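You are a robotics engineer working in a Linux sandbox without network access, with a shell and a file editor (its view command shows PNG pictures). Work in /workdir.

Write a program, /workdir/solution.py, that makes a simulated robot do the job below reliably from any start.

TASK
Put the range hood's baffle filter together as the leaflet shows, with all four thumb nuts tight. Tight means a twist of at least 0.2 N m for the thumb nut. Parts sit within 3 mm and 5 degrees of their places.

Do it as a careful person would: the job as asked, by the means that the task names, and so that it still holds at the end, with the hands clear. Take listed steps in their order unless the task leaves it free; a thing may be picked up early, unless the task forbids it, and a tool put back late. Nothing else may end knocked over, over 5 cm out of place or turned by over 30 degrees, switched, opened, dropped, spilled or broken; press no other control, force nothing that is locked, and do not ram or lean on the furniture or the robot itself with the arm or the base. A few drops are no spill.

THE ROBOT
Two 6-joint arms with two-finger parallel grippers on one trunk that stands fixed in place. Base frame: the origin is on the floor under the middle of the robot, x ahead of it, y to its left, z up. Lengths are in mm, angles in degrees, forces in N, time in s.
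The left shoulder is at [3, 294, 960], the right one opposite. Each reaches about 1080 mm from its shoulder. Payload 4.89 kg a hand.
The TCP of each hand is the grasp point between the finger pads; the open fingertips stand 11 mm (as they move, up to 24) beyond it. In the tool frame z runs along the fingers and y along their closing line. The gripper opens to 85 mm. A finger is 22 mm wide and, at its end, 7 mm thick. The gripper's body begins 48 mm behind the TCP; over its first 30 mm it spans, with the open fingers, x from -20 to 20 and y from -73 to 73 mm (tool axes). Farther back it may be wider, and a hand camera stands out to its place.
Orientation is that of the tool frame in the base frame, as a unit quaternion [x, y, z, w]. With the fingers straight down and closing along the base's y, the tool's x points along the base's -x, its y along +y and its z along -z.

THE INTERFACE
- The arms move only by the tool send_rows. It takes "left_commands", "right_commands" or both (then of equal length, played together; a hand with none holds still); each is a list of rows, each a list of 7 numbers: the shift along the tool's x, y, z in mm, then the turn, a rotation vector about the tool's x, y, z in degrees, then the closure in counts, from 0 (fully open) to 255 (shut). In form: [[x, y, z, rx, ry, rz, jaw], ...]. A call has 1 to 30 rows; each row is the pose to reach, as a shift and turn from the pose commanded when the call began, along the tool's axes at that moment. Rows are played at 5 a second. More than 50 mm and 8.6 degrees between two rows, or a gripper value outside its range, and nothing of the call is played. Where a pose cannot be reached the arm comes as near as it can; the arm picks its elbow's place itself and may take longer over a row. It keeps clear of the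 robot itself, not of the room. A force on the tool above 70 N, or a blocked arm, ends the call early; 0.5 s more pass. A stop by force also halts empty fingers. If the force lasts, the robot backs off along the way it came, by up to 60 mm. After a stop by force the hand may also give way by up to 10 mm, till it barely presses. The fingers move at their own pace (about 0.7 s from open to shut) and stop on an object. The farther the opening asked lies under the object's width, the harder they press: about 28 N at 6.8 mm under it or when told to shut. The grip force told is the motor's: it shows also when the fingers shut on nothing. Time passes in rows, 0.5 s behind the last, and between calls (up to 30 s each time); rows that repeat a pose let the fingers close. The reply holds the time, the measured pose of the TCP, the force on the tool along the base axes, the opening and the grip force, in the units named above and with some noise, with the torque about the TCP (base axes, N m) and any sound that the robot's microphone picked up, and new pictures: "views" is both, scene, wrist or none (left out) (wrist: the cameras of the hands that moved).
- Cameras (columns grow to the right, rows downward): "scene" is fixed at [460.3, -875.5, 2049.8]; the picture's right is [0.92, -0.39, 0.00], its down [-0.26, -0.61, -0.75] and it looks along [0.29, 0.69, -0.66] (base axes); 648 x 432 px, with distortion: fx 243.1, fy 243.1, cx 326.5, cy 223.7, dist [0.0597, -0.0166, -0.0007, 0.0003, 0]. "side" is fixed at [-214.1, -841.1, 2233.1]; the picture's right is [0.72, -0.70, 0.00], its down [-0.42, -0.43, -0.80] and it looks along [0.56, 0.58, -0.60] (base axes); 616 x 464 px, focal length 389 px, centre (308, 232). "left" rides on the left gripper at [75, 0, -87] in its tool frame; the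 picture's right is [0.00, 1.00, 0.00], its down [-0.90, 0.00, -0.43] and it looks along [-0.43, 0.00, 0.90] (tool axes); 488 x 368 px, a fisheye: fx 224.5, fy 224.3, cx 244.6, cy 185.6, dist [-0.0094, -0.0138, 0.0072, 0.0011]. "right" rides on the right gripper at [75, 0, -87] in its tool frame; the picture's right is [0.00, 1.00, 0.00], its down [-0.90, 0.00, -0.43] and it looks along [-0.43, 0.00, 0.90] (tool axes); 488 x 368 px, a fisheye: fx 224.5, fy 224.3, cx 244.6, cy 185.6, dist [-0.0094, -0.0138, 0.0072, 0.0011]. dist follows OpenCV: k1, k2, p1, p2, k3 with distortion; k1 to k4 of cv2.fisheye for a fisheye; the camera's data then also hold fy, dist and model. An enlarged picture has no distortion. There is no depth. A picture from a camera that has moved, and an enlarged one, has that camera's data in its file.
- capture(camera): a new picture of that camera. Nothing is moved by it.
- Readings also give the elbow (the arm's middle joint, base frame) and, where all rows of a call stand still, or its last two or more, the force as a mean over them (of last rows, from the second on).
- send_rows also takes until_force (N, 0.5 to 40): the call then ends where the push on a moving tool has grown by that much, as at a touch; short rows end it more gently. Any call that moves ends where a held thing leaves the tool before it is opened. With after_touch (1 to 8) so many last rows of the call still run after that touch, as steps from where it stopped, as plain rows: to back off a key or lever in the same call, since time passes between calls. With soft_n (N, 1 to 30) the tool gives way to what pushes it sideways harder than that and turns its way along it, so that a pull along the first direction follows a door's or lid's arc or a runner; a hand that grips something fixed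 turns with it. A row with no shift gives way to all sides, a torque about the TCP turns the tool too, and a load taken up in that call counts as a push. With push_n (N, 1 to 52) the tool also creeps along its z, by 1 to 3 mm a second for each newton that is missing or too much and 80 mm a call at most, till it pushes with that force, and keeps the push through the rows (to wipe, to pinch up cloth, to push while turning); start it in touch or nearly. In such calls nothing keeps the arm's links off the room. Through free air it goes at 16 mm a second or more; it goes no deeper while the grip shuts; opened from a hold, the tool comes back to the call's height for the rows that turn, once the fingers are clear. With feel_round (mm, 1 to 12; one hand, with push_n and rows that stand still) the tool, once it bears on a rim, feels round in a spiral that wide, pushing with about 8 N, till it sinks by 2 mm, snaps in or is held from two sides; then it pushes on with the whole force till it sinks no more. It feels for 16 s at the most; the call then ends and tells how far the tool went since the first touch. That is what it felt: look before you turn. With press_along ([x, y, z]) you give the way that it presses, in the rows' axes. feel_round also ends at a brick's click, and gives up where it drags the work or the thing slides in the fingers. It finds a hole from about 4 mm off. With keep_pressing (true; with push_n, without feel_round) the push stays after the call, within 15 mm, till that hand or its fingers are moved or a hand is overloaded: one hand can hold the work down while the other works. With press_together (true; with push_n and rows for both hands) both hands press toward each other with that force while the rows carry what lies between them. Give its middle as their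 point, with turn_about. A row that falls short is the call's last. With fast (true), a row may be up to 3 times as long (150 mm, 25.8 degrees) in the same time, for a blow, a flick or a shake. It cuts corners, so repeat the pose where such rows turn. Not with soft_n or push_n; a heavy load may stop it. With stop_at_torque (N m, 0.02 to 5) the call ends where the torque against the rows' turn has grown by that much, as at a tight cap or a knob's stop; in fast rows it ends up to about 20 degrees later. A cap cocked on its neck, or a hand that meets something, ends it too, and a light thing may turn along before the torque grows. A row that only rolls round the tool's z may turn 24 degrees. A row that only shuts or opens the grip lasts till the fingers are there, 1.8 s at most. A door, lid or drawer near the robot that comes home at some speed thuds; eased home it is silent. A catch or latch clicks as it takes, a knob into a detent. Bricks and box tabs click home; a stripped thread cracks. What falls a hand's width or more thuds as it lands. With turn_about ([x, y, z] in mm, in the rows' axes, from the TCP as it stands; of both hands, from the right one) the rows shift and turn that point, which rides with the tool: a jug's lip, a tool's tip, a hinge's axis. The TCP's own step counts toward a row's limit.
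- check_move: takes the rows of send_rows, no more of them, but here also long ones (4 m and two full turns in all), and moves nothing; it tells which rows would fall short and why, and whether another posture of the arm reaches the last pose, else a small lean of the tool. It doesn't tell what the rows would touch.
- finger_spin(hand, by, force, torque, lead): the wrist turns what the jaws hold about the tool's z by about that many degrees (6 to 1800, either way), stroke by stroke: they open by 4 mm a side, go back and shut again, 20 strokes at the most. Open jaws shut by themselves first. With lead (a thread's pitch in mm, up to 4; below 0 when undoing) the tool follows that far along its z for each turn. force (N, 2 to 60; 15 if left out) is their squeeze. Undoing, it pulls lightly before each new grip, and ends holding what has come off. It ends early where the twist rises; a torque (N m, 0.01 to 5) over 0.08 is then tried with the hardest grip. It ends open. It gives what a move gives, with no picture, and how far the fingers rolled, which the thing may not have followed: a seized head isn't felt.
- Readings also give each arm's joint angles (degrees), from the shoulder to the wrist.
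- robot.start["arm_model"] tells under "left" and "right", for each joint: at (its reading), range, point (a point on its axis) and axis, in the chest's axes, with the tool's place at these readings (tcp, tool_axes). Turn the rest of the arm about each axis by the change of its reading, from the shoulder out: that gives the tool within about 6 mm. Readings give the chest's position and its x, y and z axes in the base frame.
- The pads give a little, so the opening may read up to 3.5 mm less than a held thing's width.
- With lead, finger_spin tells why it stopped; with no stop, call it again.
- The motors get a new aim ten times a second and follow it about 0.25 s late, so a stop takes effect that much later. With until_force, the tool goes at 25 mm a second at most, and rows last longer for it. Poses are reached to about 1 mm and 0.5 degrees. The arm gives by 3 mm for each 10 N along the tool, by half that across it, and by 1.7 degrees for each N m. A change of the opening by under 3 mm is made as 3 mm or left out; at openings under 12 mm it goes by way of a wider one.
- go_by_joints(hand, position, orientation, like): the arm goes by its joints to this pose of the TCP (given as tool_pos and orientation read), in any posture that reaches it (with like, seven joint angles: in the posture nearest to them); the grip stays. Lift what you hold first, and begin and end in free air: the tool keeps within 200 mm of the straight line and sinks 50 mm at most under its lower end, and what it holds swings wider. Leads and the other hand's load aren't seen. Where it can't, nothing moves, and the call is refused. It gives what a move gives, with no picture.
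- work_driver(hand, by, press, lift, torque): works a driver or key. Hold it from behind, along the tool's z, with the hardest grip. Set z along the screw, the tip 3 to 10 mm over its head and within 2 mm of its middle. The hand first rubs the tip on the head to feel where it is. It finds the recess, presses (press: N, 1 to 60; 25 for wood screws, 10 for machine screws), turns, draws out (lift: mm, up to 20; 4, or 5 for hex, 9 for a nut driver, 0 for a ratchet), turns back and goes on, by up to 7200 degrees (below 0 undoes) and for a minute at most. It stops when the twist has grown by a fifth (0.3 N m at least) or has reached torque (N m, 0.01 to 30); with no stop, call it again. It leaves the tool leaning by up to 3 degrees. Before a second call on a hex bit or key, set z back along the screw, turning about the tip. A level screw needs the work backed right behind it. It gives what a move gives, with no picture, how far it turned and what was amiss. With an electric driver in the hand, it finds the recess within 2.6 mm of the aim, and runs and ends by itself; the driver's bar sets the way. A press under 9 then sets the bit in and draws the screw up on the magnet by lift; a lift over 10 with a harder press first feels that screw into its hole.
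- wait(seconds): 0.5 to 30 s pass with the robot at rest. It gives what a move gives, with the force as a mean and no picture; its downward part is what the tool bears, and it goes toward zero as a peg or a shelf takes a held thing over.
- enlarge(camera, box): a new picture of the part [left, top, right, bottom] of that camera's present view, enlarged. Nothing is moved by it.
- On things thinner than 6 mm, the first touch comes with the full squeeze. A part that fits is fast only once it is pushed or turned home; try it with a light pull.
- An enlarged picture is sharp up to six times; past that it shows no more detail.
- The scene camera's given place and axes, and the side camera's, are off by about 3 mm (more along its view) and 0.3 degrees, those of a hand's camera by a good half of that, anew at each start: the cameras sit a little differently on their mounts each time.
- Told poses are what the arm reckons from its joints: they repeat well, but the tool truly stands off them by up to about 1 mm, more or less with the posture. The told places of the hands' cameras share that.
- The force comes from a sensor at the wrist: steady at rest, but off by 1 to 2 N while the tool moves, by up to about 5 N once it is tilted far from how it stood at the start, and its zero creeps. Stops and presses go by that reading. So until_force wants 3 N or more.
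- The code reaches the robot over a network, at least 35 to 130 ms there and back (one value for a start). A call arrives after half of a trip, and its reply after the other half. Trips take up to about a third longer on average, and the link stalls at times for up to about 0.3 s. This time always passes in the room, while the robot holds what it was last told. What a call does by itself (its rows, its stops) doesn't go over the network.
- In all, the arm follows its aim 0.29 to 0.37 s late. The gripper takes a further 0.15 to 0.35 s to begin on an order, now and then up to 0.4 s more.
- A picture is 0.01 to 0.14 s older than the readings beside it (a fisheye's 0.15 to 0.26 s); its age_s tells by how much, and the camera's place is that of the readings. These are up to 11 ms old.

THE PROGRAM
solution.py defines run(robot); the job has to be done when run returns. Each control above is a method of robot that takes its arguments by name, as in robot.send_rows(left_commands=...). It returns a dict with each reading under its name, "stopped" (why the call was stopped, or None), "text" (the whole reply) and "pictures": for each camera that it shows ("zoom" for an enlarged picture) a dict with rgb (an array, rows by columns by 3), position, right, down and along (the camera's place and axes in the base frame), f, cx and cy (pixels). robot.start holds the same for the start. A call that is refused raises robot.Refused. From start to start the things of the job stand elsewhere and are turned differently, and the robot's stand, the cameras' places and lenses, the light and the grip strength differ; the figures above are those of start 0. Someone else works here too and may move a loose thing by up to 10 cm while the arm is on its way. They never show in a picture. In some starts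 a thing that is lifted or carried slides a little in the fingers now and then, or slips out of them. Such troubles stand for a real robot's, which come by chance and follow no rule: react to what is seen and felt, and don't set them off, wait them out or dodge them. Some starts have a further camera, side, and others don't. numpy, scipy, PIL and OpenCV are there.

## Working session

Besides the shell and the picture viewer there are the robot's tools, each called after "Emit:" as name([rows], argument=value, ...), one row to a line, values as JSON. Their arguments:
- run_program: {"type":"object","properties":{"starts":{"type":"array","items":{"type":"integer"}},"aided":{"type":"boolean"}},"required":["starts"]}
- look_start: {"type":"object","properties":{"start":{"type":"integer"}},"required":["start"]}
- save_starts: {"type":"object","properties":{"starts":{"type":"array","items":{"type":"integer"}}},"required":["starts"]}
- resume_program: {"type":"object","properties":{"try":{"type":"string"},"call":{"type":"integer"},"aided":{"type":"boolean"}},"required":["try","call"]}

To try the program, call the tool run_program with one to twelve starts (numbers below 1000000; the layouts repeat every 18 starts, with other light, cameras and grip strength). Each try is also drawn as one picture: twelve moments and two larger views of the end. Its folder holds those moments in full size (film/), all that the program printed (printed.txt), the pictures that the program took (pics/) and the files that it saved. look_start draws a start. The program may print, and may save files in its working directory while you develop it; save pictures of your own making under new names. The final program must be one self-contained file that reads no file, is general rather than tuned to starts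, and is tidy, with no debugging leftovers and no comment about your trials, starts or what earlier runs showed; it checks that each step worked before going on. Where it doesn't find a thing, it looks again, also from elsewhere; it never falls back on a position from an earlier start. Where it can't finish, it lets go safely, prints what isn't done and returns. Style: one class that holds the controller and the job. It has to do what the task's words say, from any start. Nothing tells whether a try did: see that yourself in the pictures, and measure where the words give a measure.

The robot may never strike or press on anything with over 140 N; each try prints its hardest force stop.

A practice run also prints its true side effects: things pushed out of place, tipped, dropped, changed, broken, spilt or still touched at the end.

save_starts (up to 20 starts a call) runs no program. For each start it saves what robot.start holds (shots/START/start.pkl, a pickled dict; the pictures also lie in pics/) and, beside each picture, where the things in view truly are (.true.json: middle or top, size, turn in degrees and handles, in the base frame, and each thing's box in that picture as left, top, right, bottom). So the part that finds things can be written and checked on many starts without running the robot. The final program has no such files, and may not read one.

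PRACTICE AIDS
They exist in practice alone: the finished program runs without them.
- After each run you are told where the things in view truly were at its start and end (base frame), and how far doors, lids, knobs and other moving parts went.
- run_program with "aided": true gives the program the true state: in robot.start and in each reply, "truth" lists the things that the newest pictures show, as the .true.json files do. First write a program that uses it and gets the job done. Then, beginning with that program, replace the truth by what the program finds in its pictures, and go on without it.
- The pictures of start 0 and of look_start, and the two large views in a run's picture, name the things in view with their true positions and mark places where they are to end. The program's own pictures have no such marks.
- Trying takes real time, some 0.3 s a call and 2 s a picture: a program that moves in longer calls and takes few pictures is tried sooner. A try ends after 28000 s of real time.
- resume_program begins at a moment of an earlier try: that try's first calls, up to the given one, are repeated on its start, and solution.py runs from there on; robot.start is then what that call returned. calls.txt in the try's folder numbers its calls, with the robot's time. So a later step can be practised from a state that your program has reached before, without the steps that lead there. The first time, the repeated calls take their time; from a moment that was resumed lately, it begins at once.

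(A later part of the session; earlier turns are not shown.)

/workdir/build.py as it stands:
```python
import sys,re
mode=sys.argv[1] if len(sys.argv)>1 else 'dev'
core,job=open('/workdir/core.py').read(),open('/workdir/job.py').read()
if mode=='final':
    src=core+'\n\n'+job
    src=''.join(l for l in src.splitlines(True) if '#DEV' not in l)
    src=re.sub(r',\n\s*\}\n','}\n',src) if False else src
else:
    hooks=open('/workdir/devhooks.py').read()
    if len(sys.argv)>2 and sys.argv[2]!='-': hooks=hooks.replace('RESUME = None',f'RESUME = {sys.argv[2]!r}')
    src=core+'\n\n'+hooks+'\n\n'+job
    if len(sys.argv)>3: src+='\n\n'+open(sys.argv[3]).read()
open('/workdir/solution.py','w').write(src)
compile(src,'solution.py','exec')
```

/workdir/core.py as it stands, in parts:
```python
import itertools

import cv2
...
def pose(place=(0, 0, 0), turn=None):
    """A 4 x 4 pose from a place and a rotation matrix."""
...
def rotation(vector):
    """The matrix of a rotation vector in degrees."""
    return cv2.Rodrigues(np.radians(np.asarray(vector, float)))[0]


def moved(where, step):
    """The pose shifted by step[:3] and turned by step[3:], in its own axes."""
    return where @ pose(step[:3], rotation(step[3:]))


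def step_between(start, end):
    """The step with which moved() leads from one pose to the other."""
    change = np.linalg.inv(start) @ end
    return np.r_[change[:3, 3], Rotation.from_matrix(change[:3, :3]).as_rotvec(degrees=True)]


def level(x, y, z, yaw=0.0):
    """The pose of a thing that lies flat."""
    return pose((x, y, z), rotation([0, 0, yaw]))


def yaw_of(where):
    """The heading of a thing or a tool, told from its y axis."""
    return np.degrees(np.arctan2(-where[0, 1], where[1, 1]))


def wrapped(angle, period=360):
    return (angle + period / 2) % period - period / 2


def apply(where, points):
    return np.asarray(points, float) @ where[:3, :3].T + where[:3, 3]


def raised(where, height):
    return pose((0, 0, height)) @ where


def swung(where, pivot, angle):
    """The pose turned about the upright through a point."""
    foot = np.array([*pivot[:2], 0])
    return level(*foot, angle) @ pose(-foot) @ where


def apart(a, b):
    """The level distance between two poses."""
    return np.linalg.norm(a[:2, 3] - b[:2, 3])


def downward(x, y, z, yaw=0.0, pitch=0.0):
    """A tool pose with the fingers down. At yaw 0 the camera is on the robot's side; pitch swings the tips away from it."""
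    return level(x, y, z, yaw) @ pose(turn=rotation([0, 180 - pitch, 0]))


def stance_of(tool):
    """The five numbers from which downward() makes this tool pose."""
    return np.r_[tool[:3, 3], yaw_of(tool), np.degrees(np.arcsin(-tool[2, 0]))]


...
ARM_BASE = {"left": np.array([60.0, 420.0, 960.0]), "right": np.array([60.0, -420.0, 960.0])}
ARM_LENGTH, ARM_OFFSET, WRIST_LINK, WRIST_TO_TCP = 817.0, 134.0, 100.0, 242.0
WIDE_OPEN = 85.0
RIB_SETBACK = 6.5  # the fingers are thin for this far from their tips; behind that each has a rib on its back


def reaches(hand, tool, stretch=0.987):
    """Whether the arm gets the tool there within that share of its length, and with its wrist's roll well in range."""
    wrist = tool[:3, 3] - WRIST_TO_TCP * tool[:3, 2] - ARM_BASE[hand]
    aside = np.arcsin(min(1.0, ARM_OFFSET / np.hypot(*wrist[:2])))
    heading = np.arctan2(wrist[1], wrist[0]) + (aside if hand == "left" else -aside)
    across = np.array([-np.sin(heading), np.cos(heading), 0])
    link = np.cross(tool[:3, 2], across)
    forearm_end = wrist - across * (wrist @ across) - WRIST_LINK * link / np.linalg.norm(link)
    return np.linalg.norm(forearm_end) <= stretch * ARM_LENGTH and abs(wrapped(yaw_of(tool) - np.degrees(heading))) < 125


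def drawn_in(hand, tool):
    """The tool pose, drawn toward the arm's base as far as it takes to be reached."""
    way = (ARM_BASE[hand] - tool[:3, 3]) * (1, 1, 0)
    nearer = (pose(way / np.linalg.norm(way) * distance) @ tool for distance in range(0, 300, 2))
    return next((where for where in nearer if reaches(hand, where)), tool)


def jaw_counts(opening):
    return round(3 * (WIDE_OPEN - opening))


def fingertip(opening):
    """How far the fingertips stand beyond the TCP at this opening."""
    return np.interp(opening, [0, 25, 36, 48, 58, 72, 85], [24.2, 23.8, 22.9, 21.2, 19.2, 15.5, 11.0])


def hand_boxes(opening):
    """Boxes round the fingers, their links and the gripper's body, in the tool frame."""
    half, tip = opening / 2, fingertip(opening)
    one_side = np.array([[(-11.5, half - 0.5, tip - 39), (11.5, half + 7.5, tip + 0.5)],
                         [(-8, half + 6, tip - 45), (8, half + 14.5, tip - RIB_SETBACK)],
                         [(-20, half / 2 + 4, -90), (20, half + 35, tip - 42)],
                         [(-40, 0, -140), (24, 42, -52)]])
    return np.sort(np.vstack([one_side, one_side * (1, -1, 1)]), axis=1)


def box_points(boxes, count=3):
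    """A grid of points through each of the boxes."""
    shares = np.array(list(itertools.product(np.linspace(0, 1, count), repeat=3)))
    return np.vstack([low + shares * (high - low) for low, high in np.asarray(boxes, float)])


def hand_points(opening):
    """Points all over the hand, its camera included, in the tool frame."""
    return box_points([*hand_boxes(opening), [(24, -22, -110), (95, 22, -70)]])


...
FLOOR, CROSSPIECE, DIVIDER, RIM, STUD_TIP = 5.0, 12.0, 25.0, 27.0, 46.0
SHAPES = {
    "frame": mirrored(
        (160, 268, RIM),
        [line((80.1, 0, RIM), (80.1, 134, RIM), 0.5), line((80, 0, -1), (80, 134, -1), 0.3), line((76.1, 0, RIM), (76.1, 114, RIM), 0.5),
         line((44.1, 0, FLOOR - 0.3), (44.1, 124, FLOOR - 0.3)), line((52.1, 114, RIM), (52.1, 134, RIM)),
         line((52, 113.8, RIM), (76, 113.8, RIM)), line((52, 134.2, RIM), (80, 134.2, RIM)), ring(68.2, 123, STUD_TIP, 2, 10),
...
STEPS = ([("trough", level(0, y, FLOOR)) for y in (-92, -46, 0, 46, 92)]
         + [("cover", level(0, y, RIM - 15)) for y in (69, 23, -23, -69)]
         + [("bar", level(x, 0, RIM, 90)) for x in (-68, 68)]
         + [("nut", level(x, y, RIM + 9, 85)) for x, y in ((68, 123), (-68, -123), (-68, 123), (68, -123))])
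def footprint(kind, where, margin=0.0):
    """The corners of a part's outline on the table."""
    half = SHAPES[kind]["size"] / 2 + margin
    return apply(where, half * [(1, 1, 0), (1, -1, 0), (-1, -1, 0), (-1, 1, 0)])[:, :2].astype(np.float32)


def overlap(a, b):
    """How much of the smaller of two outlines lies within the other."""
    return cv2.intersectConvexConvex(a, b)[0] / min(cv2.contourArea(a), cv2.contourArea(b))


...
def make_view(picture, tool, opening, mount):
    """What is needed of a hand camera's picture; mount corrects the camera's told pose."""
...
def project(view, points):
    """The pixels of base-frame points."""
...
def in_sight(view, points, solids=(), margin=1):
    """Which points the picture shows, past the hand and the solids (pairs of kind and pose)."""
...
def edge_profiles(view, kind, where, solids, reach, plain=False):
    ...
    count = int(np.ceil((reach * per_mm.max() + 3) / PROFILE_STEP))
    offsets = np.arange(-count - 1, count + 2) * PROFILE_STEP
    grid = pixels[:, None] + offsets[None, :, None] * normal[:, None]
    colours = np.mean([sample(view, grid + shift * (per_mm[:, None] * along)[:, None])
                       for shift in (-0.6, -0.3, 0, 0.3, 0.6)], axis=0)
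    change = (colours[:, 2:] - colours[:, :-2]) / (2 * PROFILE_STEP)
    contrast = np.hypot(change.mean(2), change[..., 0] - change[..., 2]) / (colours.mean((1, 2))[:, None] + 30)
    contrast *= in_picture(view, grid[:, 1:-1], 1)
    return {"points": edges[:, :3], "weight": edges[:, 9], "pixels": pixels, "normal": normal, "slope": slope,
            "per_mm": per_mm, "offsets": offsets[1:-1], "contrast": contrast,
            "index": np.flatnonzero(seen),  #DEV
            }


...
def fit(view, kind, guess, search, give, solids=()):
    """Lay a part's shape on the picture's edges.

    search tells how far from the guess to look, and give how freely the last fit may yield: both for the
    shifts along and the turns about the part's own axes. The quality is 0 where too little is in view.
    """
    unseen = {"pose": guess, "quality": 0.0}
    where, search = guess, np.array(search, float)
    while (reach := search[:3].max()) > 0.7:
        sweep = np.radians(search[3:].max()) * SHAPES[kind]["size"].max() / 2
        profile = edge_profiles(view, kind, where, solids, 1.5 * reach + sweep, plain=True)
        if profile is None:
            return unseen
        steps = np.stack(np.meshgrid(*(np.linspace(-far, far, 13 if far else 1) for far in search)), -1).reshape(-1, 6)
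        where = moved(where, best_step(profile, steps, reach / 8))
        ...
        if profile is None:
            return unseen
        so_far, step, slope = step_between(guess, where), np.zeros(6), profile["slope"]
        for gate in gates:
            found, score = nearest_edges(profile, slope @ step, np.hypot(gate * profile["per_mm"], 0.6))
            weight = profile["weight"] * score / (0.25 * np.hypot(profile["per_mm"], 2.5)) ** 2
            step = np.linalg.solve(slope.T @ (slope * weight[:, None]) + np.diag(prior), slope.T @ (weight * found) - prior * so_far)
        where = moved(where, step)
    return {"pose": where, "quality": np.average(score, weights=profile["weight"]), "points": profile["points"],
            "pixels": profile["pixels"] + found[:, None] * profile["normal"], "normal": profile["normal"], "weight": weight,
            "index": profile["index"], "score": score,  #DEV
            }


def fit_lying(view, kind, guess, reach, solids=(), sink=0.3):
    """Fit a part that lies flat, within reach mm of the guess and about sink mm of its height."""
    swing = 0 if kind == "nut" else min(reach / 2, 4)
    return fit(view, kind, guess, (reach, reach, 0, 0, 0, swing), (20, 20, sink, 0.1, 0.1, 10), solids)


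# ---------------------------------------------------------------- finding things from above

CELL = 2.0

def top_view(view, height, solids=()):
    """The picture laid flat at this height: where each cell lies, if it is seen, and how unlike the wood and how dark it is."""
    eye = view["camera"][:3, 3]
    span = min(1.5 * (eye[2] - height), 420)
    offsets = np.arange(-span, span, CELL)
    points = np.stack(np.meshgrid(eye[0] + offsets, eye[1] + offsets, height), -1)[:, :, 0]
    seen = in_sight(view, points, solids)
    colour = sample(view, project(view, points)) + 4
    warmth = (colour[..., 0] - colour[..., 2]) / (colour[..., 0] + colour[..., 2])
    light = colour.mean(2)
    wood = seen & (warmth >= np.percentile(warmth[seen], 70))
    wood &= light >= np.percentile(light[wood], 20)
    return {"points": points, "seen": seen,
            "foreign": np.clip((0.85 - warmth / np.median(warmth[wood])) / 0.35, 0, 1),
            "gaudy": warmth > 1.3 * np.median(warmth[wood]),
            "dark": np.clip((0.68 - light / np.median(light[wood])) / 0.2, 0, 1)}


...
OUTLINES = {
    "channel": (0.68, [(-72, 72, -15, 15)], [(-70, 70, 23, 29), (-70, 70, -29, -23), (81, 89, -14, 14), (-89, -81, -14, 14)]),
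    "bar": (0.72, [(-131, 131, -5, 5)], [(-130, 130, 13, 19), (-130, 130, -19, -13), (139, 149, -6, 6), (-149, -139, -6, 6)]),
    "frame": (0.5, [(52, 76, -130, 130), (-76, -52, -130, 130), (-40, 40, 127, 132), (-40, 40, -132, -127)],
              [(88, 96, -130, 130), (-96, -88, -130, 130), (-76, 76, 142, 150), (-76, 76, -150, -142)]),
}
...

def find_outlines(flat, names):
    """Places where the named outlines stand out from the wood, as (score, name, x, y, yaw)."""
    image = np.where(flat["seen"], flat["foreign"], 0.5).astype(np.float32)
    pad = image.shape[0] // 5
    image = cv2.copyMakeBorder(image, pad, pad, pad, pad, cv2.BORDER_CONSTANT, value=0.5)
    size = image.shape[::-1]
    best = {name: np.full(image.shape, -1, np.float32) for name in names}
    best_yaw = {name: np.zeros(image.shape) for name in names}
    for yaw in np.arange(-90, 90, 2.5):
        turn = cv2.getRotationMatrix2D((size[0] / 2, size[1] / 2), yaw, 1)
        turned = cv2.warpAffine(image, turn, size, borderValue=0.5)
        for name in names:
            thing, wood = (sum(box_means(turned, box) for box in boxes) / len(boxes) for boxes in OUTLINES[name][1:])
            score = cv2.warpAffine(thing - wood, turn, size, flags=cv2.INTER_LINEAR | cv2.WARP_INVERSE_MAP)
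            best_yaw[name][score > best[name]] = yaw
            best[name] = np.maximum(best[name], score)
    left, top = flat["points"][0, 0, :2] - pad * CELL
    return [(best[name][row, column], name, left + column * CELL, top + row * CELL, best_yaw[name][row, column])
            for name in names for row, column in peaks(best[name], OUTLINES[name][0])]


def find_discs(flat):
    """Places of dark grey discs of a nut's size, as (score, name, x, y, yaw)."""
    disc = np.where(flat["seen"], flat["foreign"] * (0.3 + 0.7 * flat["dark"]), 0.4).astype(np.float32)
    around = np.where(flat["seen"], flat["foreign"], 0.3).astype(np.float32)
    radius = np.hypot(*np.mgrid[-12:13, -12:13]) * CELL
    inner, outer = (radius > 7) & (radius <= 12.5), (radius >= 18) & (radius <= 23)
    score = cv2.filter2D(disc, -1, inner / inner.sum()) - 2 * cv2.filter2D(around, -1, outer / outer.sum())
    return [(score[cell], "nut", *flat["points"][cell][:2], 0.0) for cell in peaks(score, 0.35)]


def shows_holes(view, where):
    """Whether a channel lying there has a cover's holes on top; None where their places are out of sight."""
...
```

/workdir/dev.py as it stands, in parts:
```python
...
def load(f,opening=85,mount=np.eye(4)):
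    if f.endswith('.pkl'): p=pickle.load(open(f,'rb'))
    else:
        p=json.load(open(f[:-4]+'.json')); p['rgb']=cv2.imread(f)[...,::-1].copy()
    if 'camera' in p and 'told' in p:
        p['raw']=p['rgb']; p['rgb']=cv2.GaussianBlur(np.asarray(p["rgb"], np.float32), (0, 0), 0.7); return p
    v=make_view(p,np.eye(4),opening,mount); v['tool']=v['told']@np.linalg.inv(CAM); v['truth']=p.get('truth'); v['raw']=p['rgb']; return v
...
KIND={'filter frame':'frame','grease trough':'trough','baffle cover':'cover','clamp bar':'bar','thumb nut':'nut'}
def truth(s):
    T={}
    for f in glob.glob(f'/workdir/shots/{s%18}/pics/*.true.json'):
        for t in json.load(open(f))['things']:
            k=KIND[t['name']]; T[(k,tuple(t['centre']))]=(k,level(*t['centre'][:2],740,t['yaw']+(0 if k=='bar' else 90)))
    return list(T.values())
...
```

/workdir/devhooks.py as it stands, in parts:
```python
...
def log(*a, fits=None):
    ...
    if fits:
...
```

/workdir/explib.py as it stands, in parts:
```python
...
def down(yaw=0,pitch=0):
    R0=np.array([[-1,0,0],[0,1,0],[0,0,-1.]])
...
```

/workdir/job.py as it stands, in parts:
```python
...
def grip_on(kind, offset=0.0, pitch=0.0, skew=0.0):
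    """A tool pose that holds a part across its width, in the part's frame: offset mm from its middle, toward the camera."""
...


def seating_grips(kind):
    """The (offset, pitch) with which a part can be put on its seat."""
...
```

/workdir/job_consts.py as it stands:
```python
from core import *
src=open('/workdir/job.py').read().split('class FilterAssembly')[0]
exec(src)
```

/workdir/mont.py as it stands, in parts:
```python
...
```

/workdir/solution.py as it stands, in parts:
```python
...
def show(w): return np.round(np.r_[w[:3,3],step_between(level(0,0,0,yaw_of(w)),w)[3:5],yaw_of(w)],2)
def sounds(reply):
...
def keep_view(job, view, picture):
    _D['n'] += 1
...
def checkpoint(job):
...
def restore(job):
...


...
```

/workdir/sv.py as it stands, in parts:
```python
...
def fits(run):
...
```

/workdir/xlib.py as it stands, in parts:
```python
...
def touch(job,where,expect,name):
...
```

```bash
cd /workdir && cat > g3.py <<'E'
from dev import *
import job_consts as J
B=ARM_BASE['right'][:2]
for s in range(18):
    out=[]
    T=truth(s); fr=[w for k,w in T if k=='frame'][0]
    for k,w in T:
        if k=='frame': continue
        L=SHAPES[k]['size'][0]/2-10 if k!='nut' else 0
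        d=min(np.linalg.norm(apply(w,[x,0,0])[:2]-B) for x in (-L,0,L))
        ok=any(reaches('right',moved(w,(0,0,0,0,0,t))@J.grip_on(k,o,p)) for t in ((0,180) if k!='nut' else range(0,360,15)) for o,p in J.seating_grips(k))
        if not ok: out.append(f"{k[0]}({w[0,3]:.0f},{w[1,3]:.0f},{wrapped(yaw_of(w),180):.0f})d{d:.0f}")
    print(s,'frame',fr[:2,3],round(wrapped(yaw_of(fr),180)),' '.join(out))
E
python3 g3.py; grep -h "^pick left" runs/019_start6/log.txt runs/019_start8/log.txt
```

```text
0 frame [ 856. -181.] 5 t(858,134,75)d923
1 frame [ 812. -198.] -1 t(906,176,15)d974 t(905,82,-5)d931 n(1047,-470,-20)d988
2 frame [ 886. -241.] -5 t(1008,59,1)d1004 n(997,-628,-10)d960
3 frame [ 822. -151.] 1 t(924,143,19)d968
4 frame [ 863. -177.] 0 t(905,155,27)d958 t(970,69,-1)d977 n(1050,-478,-49)d992
5 frame [ 847. -175.] 1 t(959,98,-89)d1008 t(865,110,-66)d955 n(974,-378,-3)d915
6 frame [ 874. -135.] 1 t(1017,149,-7)d1063
7 frame [ 849. -189.] 5 t(928,139,65)d978
8 frame [ 817. -149.] -1 t(889,178,-12)d980 t(890,105,-3)d930
9 frame [ 823. -190.] 7 t(969,136,-43)d1050 n(976,-496,11)d919
10 frame [ 817. -190.] 1 t(894,97,-24)d946 n(992,-500,54)d935 n(1065,-413,37)d1005
11 frame [ 804. -193.] 5 t(979,127,16)d1007 n(1069,-565,-14)d1019
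12 frame [ 823. -187.] -1 t(919,107,6)d950 n(1033,-487,26)d975
13 frame [ 858. -179.] -4 t(916,189,-16)d1011
14 frame [ 840. -190.] 10 t(934,148,20)d979
15 frame [ 820. -180.] -2 t(935,168,8)d996 t(954,62,-10)d966
16 frame [ 820. -194.] -9 t(782,169,-36)d917 n(996,-444,15)d936
17 frame [ 825. -193.] 2 t(929,116,-14)d977
pick left trough (0, 58, 6, 0) False 81.0 [1014.21 151.2 739.7 0. 0. -7.59]
pick left trough (0, 0, 0, 0) False 60.2 [890.15 104.06 739.7 0. 0. -3.01]
pick left trough (0, 0, 0, 0) False 60.6 [888.76 177.69 739.7 0. 0. -11.82]
```

```bash
cd /workdir && cat > an4.py <<'E'
import sys,glob,re
from dev import *
from sv import fits
for run in sorted(glob.glob(f'/workdir/runs/{sys.argv[1]}*'),key=lambda r:int(r.split('start')[-1])):
    out={}
    for n,tag,fs in fits(run):
        if tag.strip()!='under' or 'points' not in fs[0] or fs[0]['quality']<.3: continue
        v=pickle.load(open(f'{run}/views/{n:03d}.pkl','rb')); f=fs[0]
        T=v['truth']; T=T['things'] if isinstance(T,dict) else T
        t=min(T,key=lambda t:np.linalg.norm(np.array(t['centre'][:2])-f['pose'][:2,3]))
        k=KIND.get(t['name']); 
        if k is None or v['told'][1,3]>-2000 and False: continue
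        d=(f['pose'][:3,3]-np.array(t['centre']))@v['tool'][:3,:3]
        out.setdefault(k,[]).append(f'{n}:{d[0]:.1f}')
    print(run.split('start')[-1],' | '.join(k[0]+' '+' '.join(o) for k,o in out.items()))
E
python3 an4.py 019; python3 sv.py 019_start8 3 1.3 26r 27r 44r 45r 33r 34r
```

```text
1 t 12:0.3 16:-0.1 20:-0.9 24:0.6 26:0.1 28:-0.1 32:-0.0 | c 38:-0.3 42:0.1 46:-0.7 50:0.9 | b 54:-0.2 58:0.6 | n 62:-0.1 66:0.3 70:0.1 74:2.8 76:1.0
2 t 12:1.1 16:1.0 22:1.0 29:3.0 35:-0.1 40:0.8 | c 44:0.6 46:1.0 50:1.0 54:0.5 58:1.4 | b 62:-0.1 66:-0.8 | n 72:0.1 76:0.4 80:0.7 84:1.9 86:0.5
3 t 12:0.7 16:0.3 20:0.5 27:0.7 31:-1.0 33:0.5 37:1.9 | c 41:0.5 45:0.6 49:0.5 53:0.1 | b 57:0.7 61:0.2 64:0.0 67:0.1 | n 73:0.2 77:1.0 81:0.6 85:0.8
5 t 12:1.5 16:-0.2 20:1.6 24:0.3 29:3.6 31:21.4 35:19.7 37:3.6 39:2.3 41:2.8 47:22.1 49:4.8 51:20.8 53:-0.7 62:0.9 71:1.6
6 t 18:0.2 22:0.1 30:-0.1 34:-0.4 38:2.3 40:-0.2 | c 44:0.6 48:0.2 52:0.8 56:-0.0 | b 60:0.2 66:-0.2 | n 72:0.7 80:1.1 89:1.0 98:0.7 107:0.1 116:-0.2 125:0.4 134:1.2 143:1.2 152:0.5 161:0.8 170:0.5
7 t 12:-0.1 17:0.6 21:0.5 26:2.1 30:0.6 32:1.2 | c 36:0.3 41:1.0 45:1.0 52:0.9 | b 56:0.2 60:0.8 | n 66:0.5 70:1.3 74:0.9 78:0.4
8 t 12:-0.4 16:-1.0 20:-0.2 24:-0.2 26:-0.4 30:-0.0 32:-0.4 | c 40:-0.0 44:0.1 48:0.1 52:-0.3 | b 56:-0.7 60:-0.3 | n 68:-0.5 72:-0.3 76:0.7 80:-0.4
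9 t 12:-0.0 16:-0.6 20:0.2 24:-0.2 30:1.4 32:0.3 | c 36:-0.3 40:-0.2 44:0.2 48:-0.0 | b 52:0.1 56:0.2 | n 60:0.0 64:0.5 68:0.0 75:2.8 77:-0.1
10 t 12:0.3 16:0.6 20:-0.8 25:0.2 29:-0.4 31:0.1 | c 35:0.3 39:0.6 43:0.4 47:0.3 | b 51:-0.1 55:0.0 | n 59:0.2 63:0.5 67:1.3 69:4.1 71:0.7 75:1.4 77:0.4
12 t 12:0.3 16:0.1 20:0.4 24:-0.6 28:1.3 30:0.0 | c 34:-0.1 38:0.6 42:0.2 46:0.2 | b 50:0.5 54:0.4 67:2.2 76:-0.0 | n 82:0.5 84:0.5 88:0.8 92:0.4 96:4.1 98:0.1
13 t 12:0.8 16:0.2 20:-0.0 26:0.7 31:-1.1 33:-1.0 35:-0.9 37:-1.1 39:-1.0 41:-1.0 43:-1.1 45:-1.3 47:-0.8 49:-0.9 51:-2.4 53:-1.1 55:-1.3 57:-1.1
14 t 12:0.9 16:0.9 20:-0.7 26:1.9 30:1.0 32:1.2 | c 36:1.6 40:1.5 44:0.5 48:-0.0 | b 52:1.1 56:-0.2 | n 60:0.8 64:0.8 68:1.5 72:1.0
```

View /workdir/v/a.png

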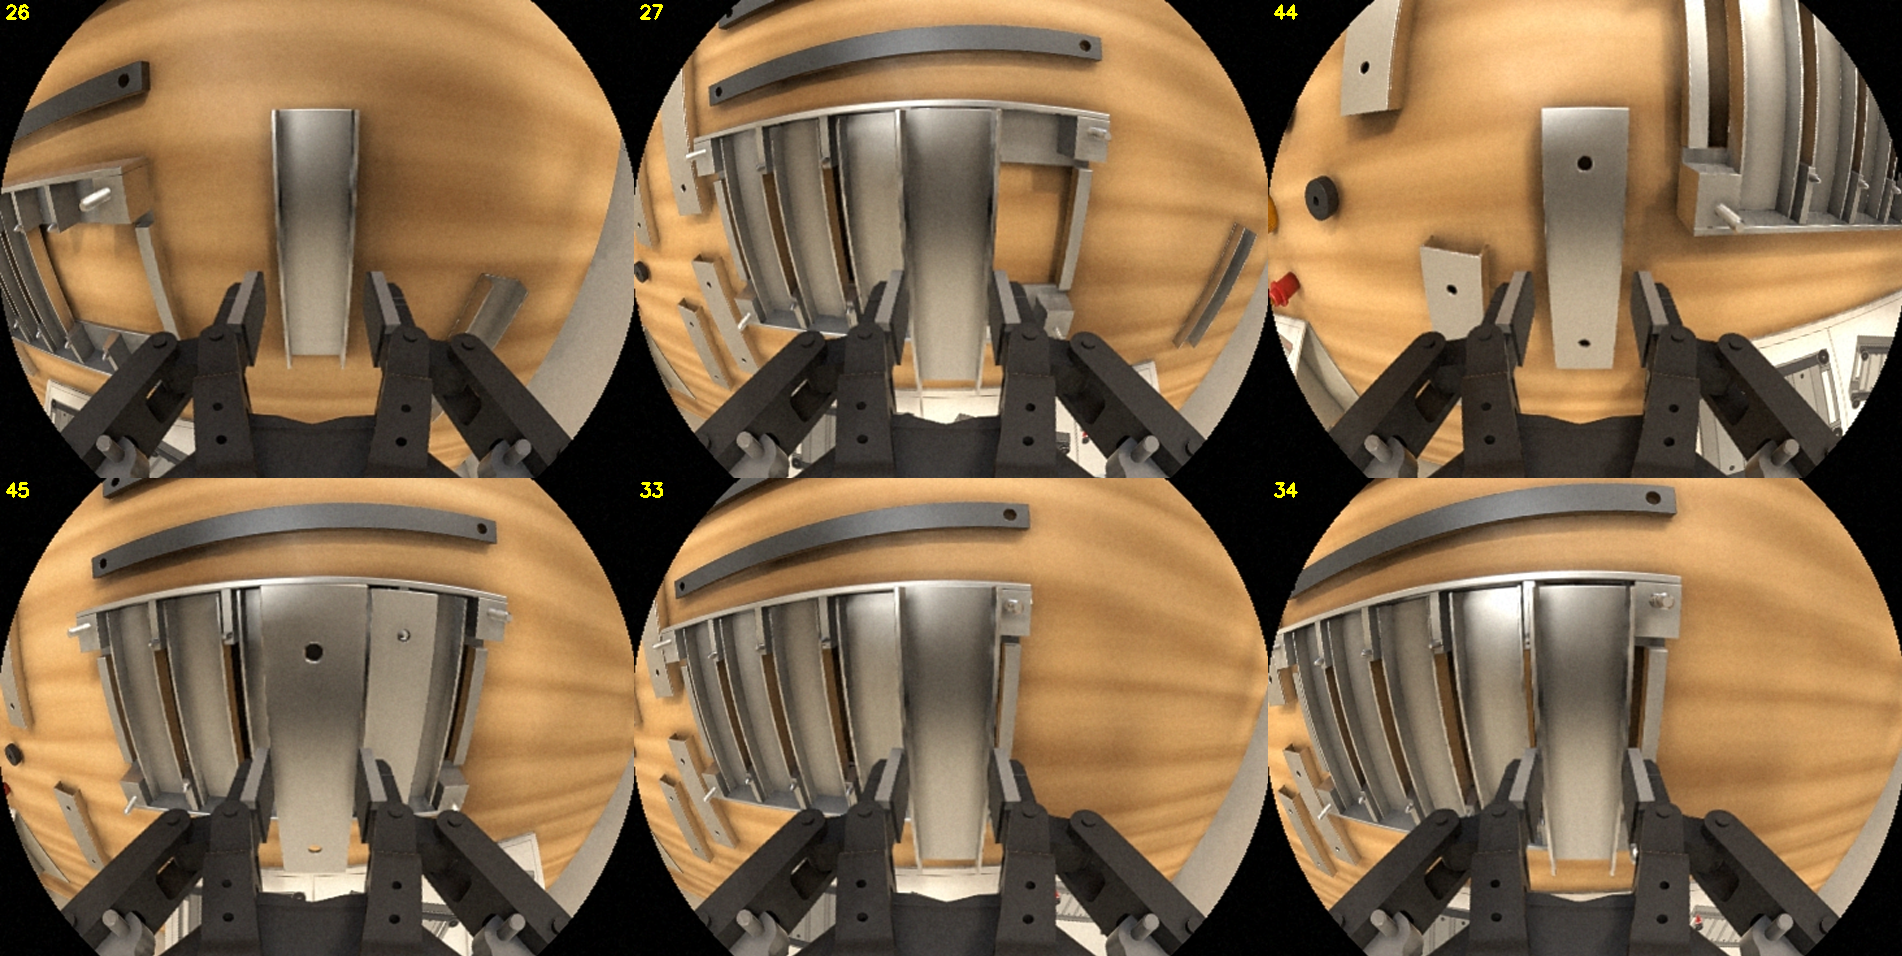

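```bash
cd /workdir && cat > an5.py <<'E'
import sys,glob,re
from dev import *
from sv import fits
N={len(SHAPES[k]['edges']):k for k in SHAPES}
R=[]
for run in sorted(glob.glob(f'/workdir/runs/{sys.argv[1]}*'),key=lambda r:int(r.split('start')[-1])):
    cache={}
    kinds=[l.split()[1] for l in open(run+'/log.txt') if l.startswith(' seen')]
    seen=[x for x in fits(run) if x[1].strip()=='seen']
    for kind,(n,tag,fs) in zip(kinds,seen):
        f=fs[0]
        if 'points' not in f or f['quality']<.3 or kind=='nut': continue
        if n not in cache: cache={n:pickle.load(open(f'{run}/views/{n:03d}.pkl','rb'))}
        v=cache[n]; T=v['truth']; T=T['things'] if isinstance(T,dict) else T
        t=min(T,key=lambda t:np.linalg.norm(np.array(t['centre'][:2])-f['pose'][:2,3]))
        err=np.linalg.norm(np.array(t['centre'][:2])-f['pose'][:2,3])
        e=SHAPES[kind]['edges'][f['index']]
        half=SHAPES[kind]['size']/2
        side=np.where(np.abs(e[:,0])>half[0]-.5,np.sign(e[:,0]),2*np.sign(e[:,1]))
        q=[np.average(f['score'][side==s],weights=e[side==s,9]) if (side==s).sum()>=5 else np.nan for s in (-1,1,-2,2)]
        R.append((run.split('start')[-1],n,kind,KIND.get(t['name']),err,f['quality'],*q))
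good=np.array([r[5:] for r in R if r[4]<5 and r[2]==r[3]]); print(len(good),'good; percentiles 0.5,2,10,50 of quality, ends, worst end')
print(np.nanpercentile(good,[.5,2,10,50],axis=0).round(2)); print(np.nanpercentile(np.nanmin(good[:,1:3],1),[.5,2,5,10,50]).round(2))
bad=[r for r in R if r[4]>=5 or r[2]!=r[3]]; print(len(bad))
for r in bad[:45]: print(r[:4],np.round(r[4:],2))
E
python3 an5.py 019 2>&1 | grep -v Warn
```

```text
646 good; percentiles 0.5,2,10,50 of quality, ends, worst end
[[0.41 0.38 0.3  0.29 0.33]
 [0.43 0.41 0.42 0.36 0.37]
 [0.49 0.59 0.58 0.43 0.43]
 [0.6  0.69 0.67 0.6  0.58]]
[0.31 0.4  0.44 0.55 0.65]
102
('1', 1, 'cover', 'cover') [5.09 0.63 0.74 0.67 0.65 0.58]
('1', 1, 'trough', 'trough') [12.38  0.41  0.05  0.04  0.49  0.53]
('1', 1, 'cover', 'cover') [5.34 0.6  0.61 0.62 0.58 0.62]
('1', 4, 'trough', 'trough') [22.09  0.32  0.1   0.04  0.41  0.4 ]
('1', 4, 'trough', 'trough') [22.09  0.34  0.29  0.02  0.38  0.43]
('1', 4, 'bar', 'bar') [9.88 0.62 0.06 0.81 0.7  0.63]
('1', 15, 'trough', 'trough') [23.42  0.38  0.24   nan  0.43  0.39]
('1', 37, 'cover', 'cover') [148.17   0.31   0.69   0.17   0.13   0.36]
('2', 1, 'trough', 'cover') [12.17  0.53  0.61  0.65  0.51  0.51]
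('2', 4, 'trough', 'trough') [13.19  0.37  0.22  0.04  0.46  0.42]
('2', 4, 'trough', 'trough') [15.18  0.47  0.41  0.02  0.5   0.57]
('2', 5, 'trough', 'trough') [11.92  0.35  0.11  0.07  0.41  0.44]
('2', 5, 'trough', 'trough') [15.67  0.46  0.31  0.09  0.53  0.52]
('2', 6, 'trough', 'trough') [19.07  0.4   0.35  0.01  0.42  0.48]
('2', 6, 'trough', 'trough') [9.87 0.57 0.64  nan 0.51 0.6 ]
('2', 6, 'cover', 'cover') [6.71 0.57  nan 0.68 0.62 0.51]
('2', 11, 'trough', 'trough') [20.56  0.39  0.33   nan  0.34  0.47]
('3', 1, 'trough', 'trough') [12.75  0.43  0.16  0.17  0.5   0.5 ]
('3', 1, 'trough', 'trough') [17.63  0.44  0.07  0.13  0.47  0.59]
('3', 1, 'trough', 'trough') [20.    0.41  0.03  0.11  0.46  0.56]
('3', 4, 'trough', 'trough') [12.24  0.3   0.06  0.02  0.42  0.35]
('3', 6, 'trough', 'trough') [5.52 0.51  nan 0.66 0.49 0.52]
('3', 11, 'trough', 'trough') [19.12  0.35  0.15  0.08  0.33  0.48]
('3', 15, 'trough', 'trough') [18.52  0.41  0.2   0.03  0.46  0.46]
('3', 23, 'trough', 'trough') [17.06  0.4   0.11   nan  0.45  0.47]
('5', 1, 'trough', 'trough') [16.23  0.37  0.03  0.21  0.39  0.48]
('5', 6, 'cover', 'cover') [5.08 0.54 0.56 0.6  0.55 0.52]
('5', 30, 'trough', 'trough') [22.1   0.34  0.15  0.09  0.43  0.39]
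('5', 34, 'trough', 'trough') [17.42  0.41  0.11  0.09  0.58  0.46]
('5', 42, 'trough', 'trough') [26.11  0.4   0.11  0.11  0.56  0.44]
('5', 44, 'trough', 'trough') [28.44  0.4   0.1   0.08  0.58  0.42]
('5', 46, 'trough', 'trough') [22.15  0.41  0.09  0.08  0.58  0.45]
('5', 50, 'trough', 'trough') [17.43  0.42  0.09  0.08  0.62  0.45]
('5', 52, 'trough', 'trough') [174.77   0.32   0.63   0.22   0.48   0.07]
('6', 1, 'trough', 'cover') [5.73 0.56 0.74 0.69 0.53 0.51]
('6', 1, 'trough', 'cover') [3.23 0.58 0.81 0.72 0.55 0.53]
('6', 1, 'trough', 'trough') [13.92  0.45  0.3   0.01  0.51  0.54]
('6', 1, 'trough', 'cover') [4.17 0.55 0.66 0.57 0.53 0.53]
('6', 1, 'trough', 'trough') [31.28  0.5   0.26  0.08  0.52  0.63]
('6', 1, 'trough', 'cover') [4.01 0.56 0.77 0.32 0.5  0.56]
('6', 1, 'trough', 'trough') [7.95 0.63  nan 0.69 0.58 0.68]
('6', 4, 'trough', 'trough') [14.48  0.36  0.24  0.02  0.44  0.41]
('6', 4, 'trough', 'trough') [30.47  0.38  0.25  0.12  0.42  0.45]
('6', 5, 'trough', 'trough') [25.93  0.37  0.14  0.04  0.43  0.46]
('6', 6, 'trough', 'trough') [11.66  0.44  0.25  0.16  0.49  0.51]
```

```bash
cd /workdir && cp core.py old/core_019.py && cp job.py old/job_019.py && python3 - <<'E'
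s=open('core.py').read()
old=s[s.index('def reaches('):s.index('def drawn_in(')]
new='''def arm_posture(hand, tool):
    """The way from the arm's base to the end of its forearm, and the arm's heading, with the tool there."""
    wrist = tool[:3, 3] - WRIST_TO_TCP * tool[:3, 2] - ARM_BASE[hand]
    aside = np.arcsin(min(1.0, ARM_OFFSET / np.hypot(*wrist[:2])))
    heading = np.arctan2(wrist[1], wrist[0]) + (aside if hand == "left" else -aside)
    across = np.array([-np.sin(heading), np.cos(heading), 0])
    link = np.cross(tool[:3, 2], across)
    return wrist - across * (wrist @ across) - WRIST_LINK * link / np.linalg.norm(link), np.degrees(heading)


def reaches(hand, tool, stretch=0.987):
    """Whether the arm gets the tool there within that share of its length, and with its wrist's roll well in range."""
    forearm_end, heading = arm_posture(hand, tool)
    return np.linalg.norm(forearm_end) <= stretch * ARM_LENGTH and abs(wrapped(yaw_of(tool) - heading)) < 125


def clears_counter(hand, tool):
    """Whether the forearm keeps away from the kitchen counter, and the things on it, beyond the table's left end."""
    return ARM_BASE[hand][1] + arm_posture(hand, tool)[0][1] < FOREARM_LEFT_LIMIT


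'''
s=s.replace(old,new)
s=s.replace("WIDE_OPEN = 85.0\n","FOREARM_LEFT_LIMIT = 200.0\nWIDE_OPEN = 85.0\n")
s=s.replace('''def hand_boxes(opening):''','''def pressing_on(point, yaw, pitch):
    """The tool pose with which the lowest edge of the shut fingertips lies at this point."""
    return moved(downward(*point, yaw, pitch), (-11, 0, -fingertip(0), 0, 0, 0))


def hand_boxes(opening):''')
s=s.replace('''    return {"points": edges[:, :3], "weight": edges[:, 9], "pixels": pixels, "normal": normal, "slope": slope,
            "per_mm": per_mm, "offsets": offsets[1:-1], "contrast": contrast,
            "index": np.flatnonzero(seen),  #DEV
            }
''','''    return {"points": edges[:, :3], "weight": edges[:, 9], "pixels": pixels, "normal": normal, "slope": slope,
            "per_mm": per_mm, "offsets": offsets[1:-1], "contrast": contrast}
''')
s=s.replace('''    shifts along and the turns about the part's own axes. The quality is 0 where too little is in view.
    """
    unseen = {"pose": guess, "quality": 0.0}''','''    shifts along and the turns about the part's own axes. The result's quality tells how well all edges are
    matched, and ends how well the worse of the ends in view is; both are 0 where too little is in view.
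    """
    unseen = {"pose": guess, "quality": 0.0, "ends": 0.0}''')
old=s[s.index('    return {"pose": where, "quality": np.average'):s.index('def fit_lying')]
s=s.replace(old,'''    ends = [score[side * profile["points"][:, 0] > SHAPES[kind]["size"][0] / 2 - 3] for side in (1, -1)]
    return {"pose": where, "quality": np.average(score, weights=profile["weight"]),
            "score": score,  #DEV
            "ends": min((end.mean() for end in ends if len(end) >= 5), default=0.0), "weight": weight,
            "points": profile["points"], "pixels": profile["pixels"] + found[:, None] * profile["normal"], "normal": profile["normal"]}


''')
s=s.replace('''# ---------------------------------------------------------------- finding things from above
''','''def fit_lengthwise(view, kind, guess, solids):
    """Fit a lying part that may be well off the guess along its length."""
    fits = []
    for shift in (0,) if kind == "nut" else (0, 12, -12, 24, -24):
        fits.append(fit_lying(view, kind, guess @ pose((shift, 0, 0)), 7, solids, sink=2))
        if fits[-1]["ends"] > 0.45:
            break
    return max(fits, key=lambda found: found["quality"] + found["ends"])


# ---------------------------------------------------------------- finding things from above
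''')
open('core.py','w').write(s)
E
cat > job.py <<'E'
# ---------------------------------------------------------------- the job

USUAL_TABLE = 740.0
CARRY = 64.0  # a carried part's underside, over the table
HOVER = 125.0  # the TCP over the table, for a close look
SQUEEZE = 8.0  # how far under a part's width the jaws are told to go
TIP_CLEARANCE = {"trough": 6.0, "cover": 6.0, "bar": 1.8, "nut": 3.5}  # the fingertips over the held part's underside
ENTRY = {"trough": 40.0, "cover": 40.0, "bar": 55.0, "nut": 54.0}  # a part's underside over the table while it is lined up
TOP = {"trough": 1.8, "cover": 15.0, "bar": 9.0, "nut": 15.0}  # the face that a fingertip meets, over the part's underside
TOUCH_SPOTS = {"trough": (-34, 24), "cover": (-34, 24), "bar": (-80, 80), "nut": (-4,)}  # along a seated part
NUDGES = ((0, 0), (0, 0), (0.9, 0), (-0.9, 0), (0, 1), (0, -1))  # the shifts with which a part is tried, one after another
THREAD_START = 6.0  # a nut meets the thread that far over its seat
SEATED_TWIST, TIGHT_TWISTS = 0.12, (0.30, 0.27, 0.24)  # N m; the lesser twists are for a grip that slips before the first
PARKED = {"left": downward(450, 350, 1050), "right": downward(520, -480, 1030)}
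LOOKOUTS = [downward(780, -480, 1000, 0, 5), downward(900, -480, 960, 0, 15), downward(780, -180, 1000, 0, 5),
            downward(730, 100, 980, 10, 8), downward(850, 120, 910, 20, 22)]
MORE_LOOKOUTS = [downward(640, y, 980) for y in (120, -100, -350, -600)] + [downward(850, -300, 960, 0, 12)]
MAP_CORNER, MAP_CELLS = np.array([300.0, -950.0]), (800, 520)
CLUTTER_HEIGHT = 150.0
SURE = 0.75  # the outline score from which a find counts as one of the filter's parts
DETOUR = 60.0  # the cost of first bringing a part nearer


class Unfinished(Exception):
    """The job cannot go on."""


def map_cells(points):
    """The columns and rows of the table's map at these points."""
    return np.clip(np.rint((points[..., :2] - MAP_CORNER) / CELL), 0, np.array(MAP_CELLS[::-1]) - 1).astype(np.int32)


def width_of(kind):
    return SHAPES[kind]["size"][1]


def grip_on(kind, offset=0.0, pitch=0.0):
    """A tool pose that holds a part across its width, in the part's frame: offset mm from its middle, toward the camera."""
    lean = np.sin(np.radians(pitch))
    tips = downward(11 * lean - offset, 0, TIP_CLEARANCE[kind] + 9 * abs(lean), 0, pitch)
    return moved(tips, (0, 0, -fingertip(width_of(kind)), 0, 0, 0))


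def seating_grips(kind):
    """The (offset, pitch) with which a part can be put on its seat; the plainest comes first."""
    if kind == "nut":
        return [(0, 0)]
    if kind == "bar":
        return [(46, 0)]
    return list(itertools.product((0, 22), (0, 6, 12)))


def plain_grip(kind):
    return grip_on(kind, *seating_grips(kind)[0])


def seats_with(frame, seat, grip, stretch=0.987):
    """Whether the right hand reaches a seat of the frame with this grip."""
    return reaches("right", raised(frame @ seat, CARRY - seat[2, 3]) @ grip, stretch)


class FilterAssembly:
    """Finds the baffle filter's parts with the hand cameras and puts them together, step by step.

    The right hand does the work. The left only slides a part nearer that the right cannot reach.
    """

    def __init__(self, robot):
        self.robot = robot
        self.reply = robot.start
        self.aim = {hand: self.tool(hand) for hand in ARM_BASE}
        self.opening = {hand: WIDE_OPEN for hand in ARM_BASE}
        self.mount = {hand: np.eye(4) for hand in ARM_BASE}
        self.table = USUAL_TABLE
        self.frame = None
        self.loose = []
        self.seated = []
        self.carried = None
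        self.failed_grips = []
        self.bare = np.zeros(MAP_CELLS, np.uint8)
        self.work_area = None

    # ------------------------------------------------------------ moving

    def tool(self, hand="right"):
        return pose(self.reply[f"{hand}_tool_pos"], Rotation.from_quat(self.reply[f"{hand}_orientation"]).as_matrix())

    def width(self, hand="right"):
        return self.reply[f"{hand}_gripper_width"]

    def move(self, *targets, hand="right", opening=None, pace=40.0, hold=0, **options):
        """Take the tool along straight lines through the targets, pace mm a row. Tells whether it got there unhindered."""
        if opening is not None:
            self.opening[hand] = float(np.clip(opening, 0, WIDE_OPEN))
        stances = [stance_of(self.aim[hand])]
        for target in targets:
            change = stance_of(target) - stances[-1]
            count = int(np.ceil(max(np.linalg.norm(change[:3]) / pace, np.linalg.norm(change[3:]) / 7.5)))
            stances += list(stances[-1] + change * np.linspace(0, 1, count + 1)[1:, None])
        path = [downward(*stance) for stance in stances[1:] + stances[-1:] * max(hold, len(stances) == 1)]
        pieces = np.array_split(path, int(np.ceil(len(path) / 30)))
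        for piece in pieces:
            rows = [[*map(float, step_between(self.aim[hand], where)), jaw_counts(self.opening[hand])] for where in piece]
            shown = {} if piece is pieces[-1] else {"views": "none"}
            self.reply = self.robot.send_rows(**{f"{hand}_commands": rows, **options, **shown})
            miss = step_between(piece[-1], self.tool(hand))
            log('  move', hand, stance_of(piece[-1]).round(1), 'miss', miss.round(2), 'F', self.reply[hand + '_contact_force'], 'T', self.reply[hand + '_torque'], 'w', self.width(hand), self.reply[hand + '_gripper_force'], self.reply['stopped'], self.reply['clock'], sounds(self.reply))  #DEV
            if self.reply["stopped"] or np.linalg.norm(miss[:3]) > 8:
                self.aim[hand] = self.tool(hand)
                return False
            loaded = np.linalg.norm(self.reply[f"{hand}_contact_force"]) > 3.5
            self.aim[hand] = moved(piece[-1], (0 if loaded else 0.3) * miss)
        return True

    def set_jaws(self, opening, **options):
        self.move(opening=opening, hold=3, **options)

    def roll(self, angle, pace, opening, **options):
        """Set the jaws, then roll the right tool about its own axis, pace degrees a row; clockwise from above is positive."""
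        angles = np.linspace(0, angle, int(np.ceil(abs(angle) / pace)) + 1)
        self.reply = self.robot.send_rows(right_commands=[[0, 0, 0, 0, 0, float(turn), jaw_counts(opening)] for turn in angles], **options)
        self.aim["right"], self.opening["right"] = self.tool(), opening
        log('  roll', round(angle), options, stance_of(self.aim['right']).round(1), self.reply['right_contact_force'], self.reply['right_torque'], self.width(), self.reply['stopped'], self.reply['clock'], sounds(self.reply))  #DEV

    def rise(self, height, hand="right", **options):
        """Go straight up until the TCP is that high over the table, drawing in where the arm's reach asks for it."""
        above = raised(self.aim[hand], max(0.0, self.table + height - self.aim[hand][2, 3]))
        return self.move(drawn_in(hand, above), hand=hand, **options)

    def travel(self, target, hand="right", **options):
        """Park the other hand, and go to the target. Tells whether the tool got there."""
        other = "left" if hand == "right" else "right"
        if apart(self.aim[other], PARKED[other]) > 20:
            self.move(*self.way(other, PARKED[other]), hand=other)
        return self.move(*self.way(hand, target), hand=hand, **options)

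    def way(self, hand, target):
        """A way at the greater of both heights; a long one keeps to the near side of the frame's middle, clear of the leaflet."""
        ends = [self.aim[hand].copy(), target.copy()]
        height = max(end[2, 3] for end in ends)
        for end in ends:
            end[2, 3] = height
            if self.frame is not None and apart(self.aim[hand], target) > 150:
                end[0, 3] = min(end[0, 3], self.frame[0, 3])
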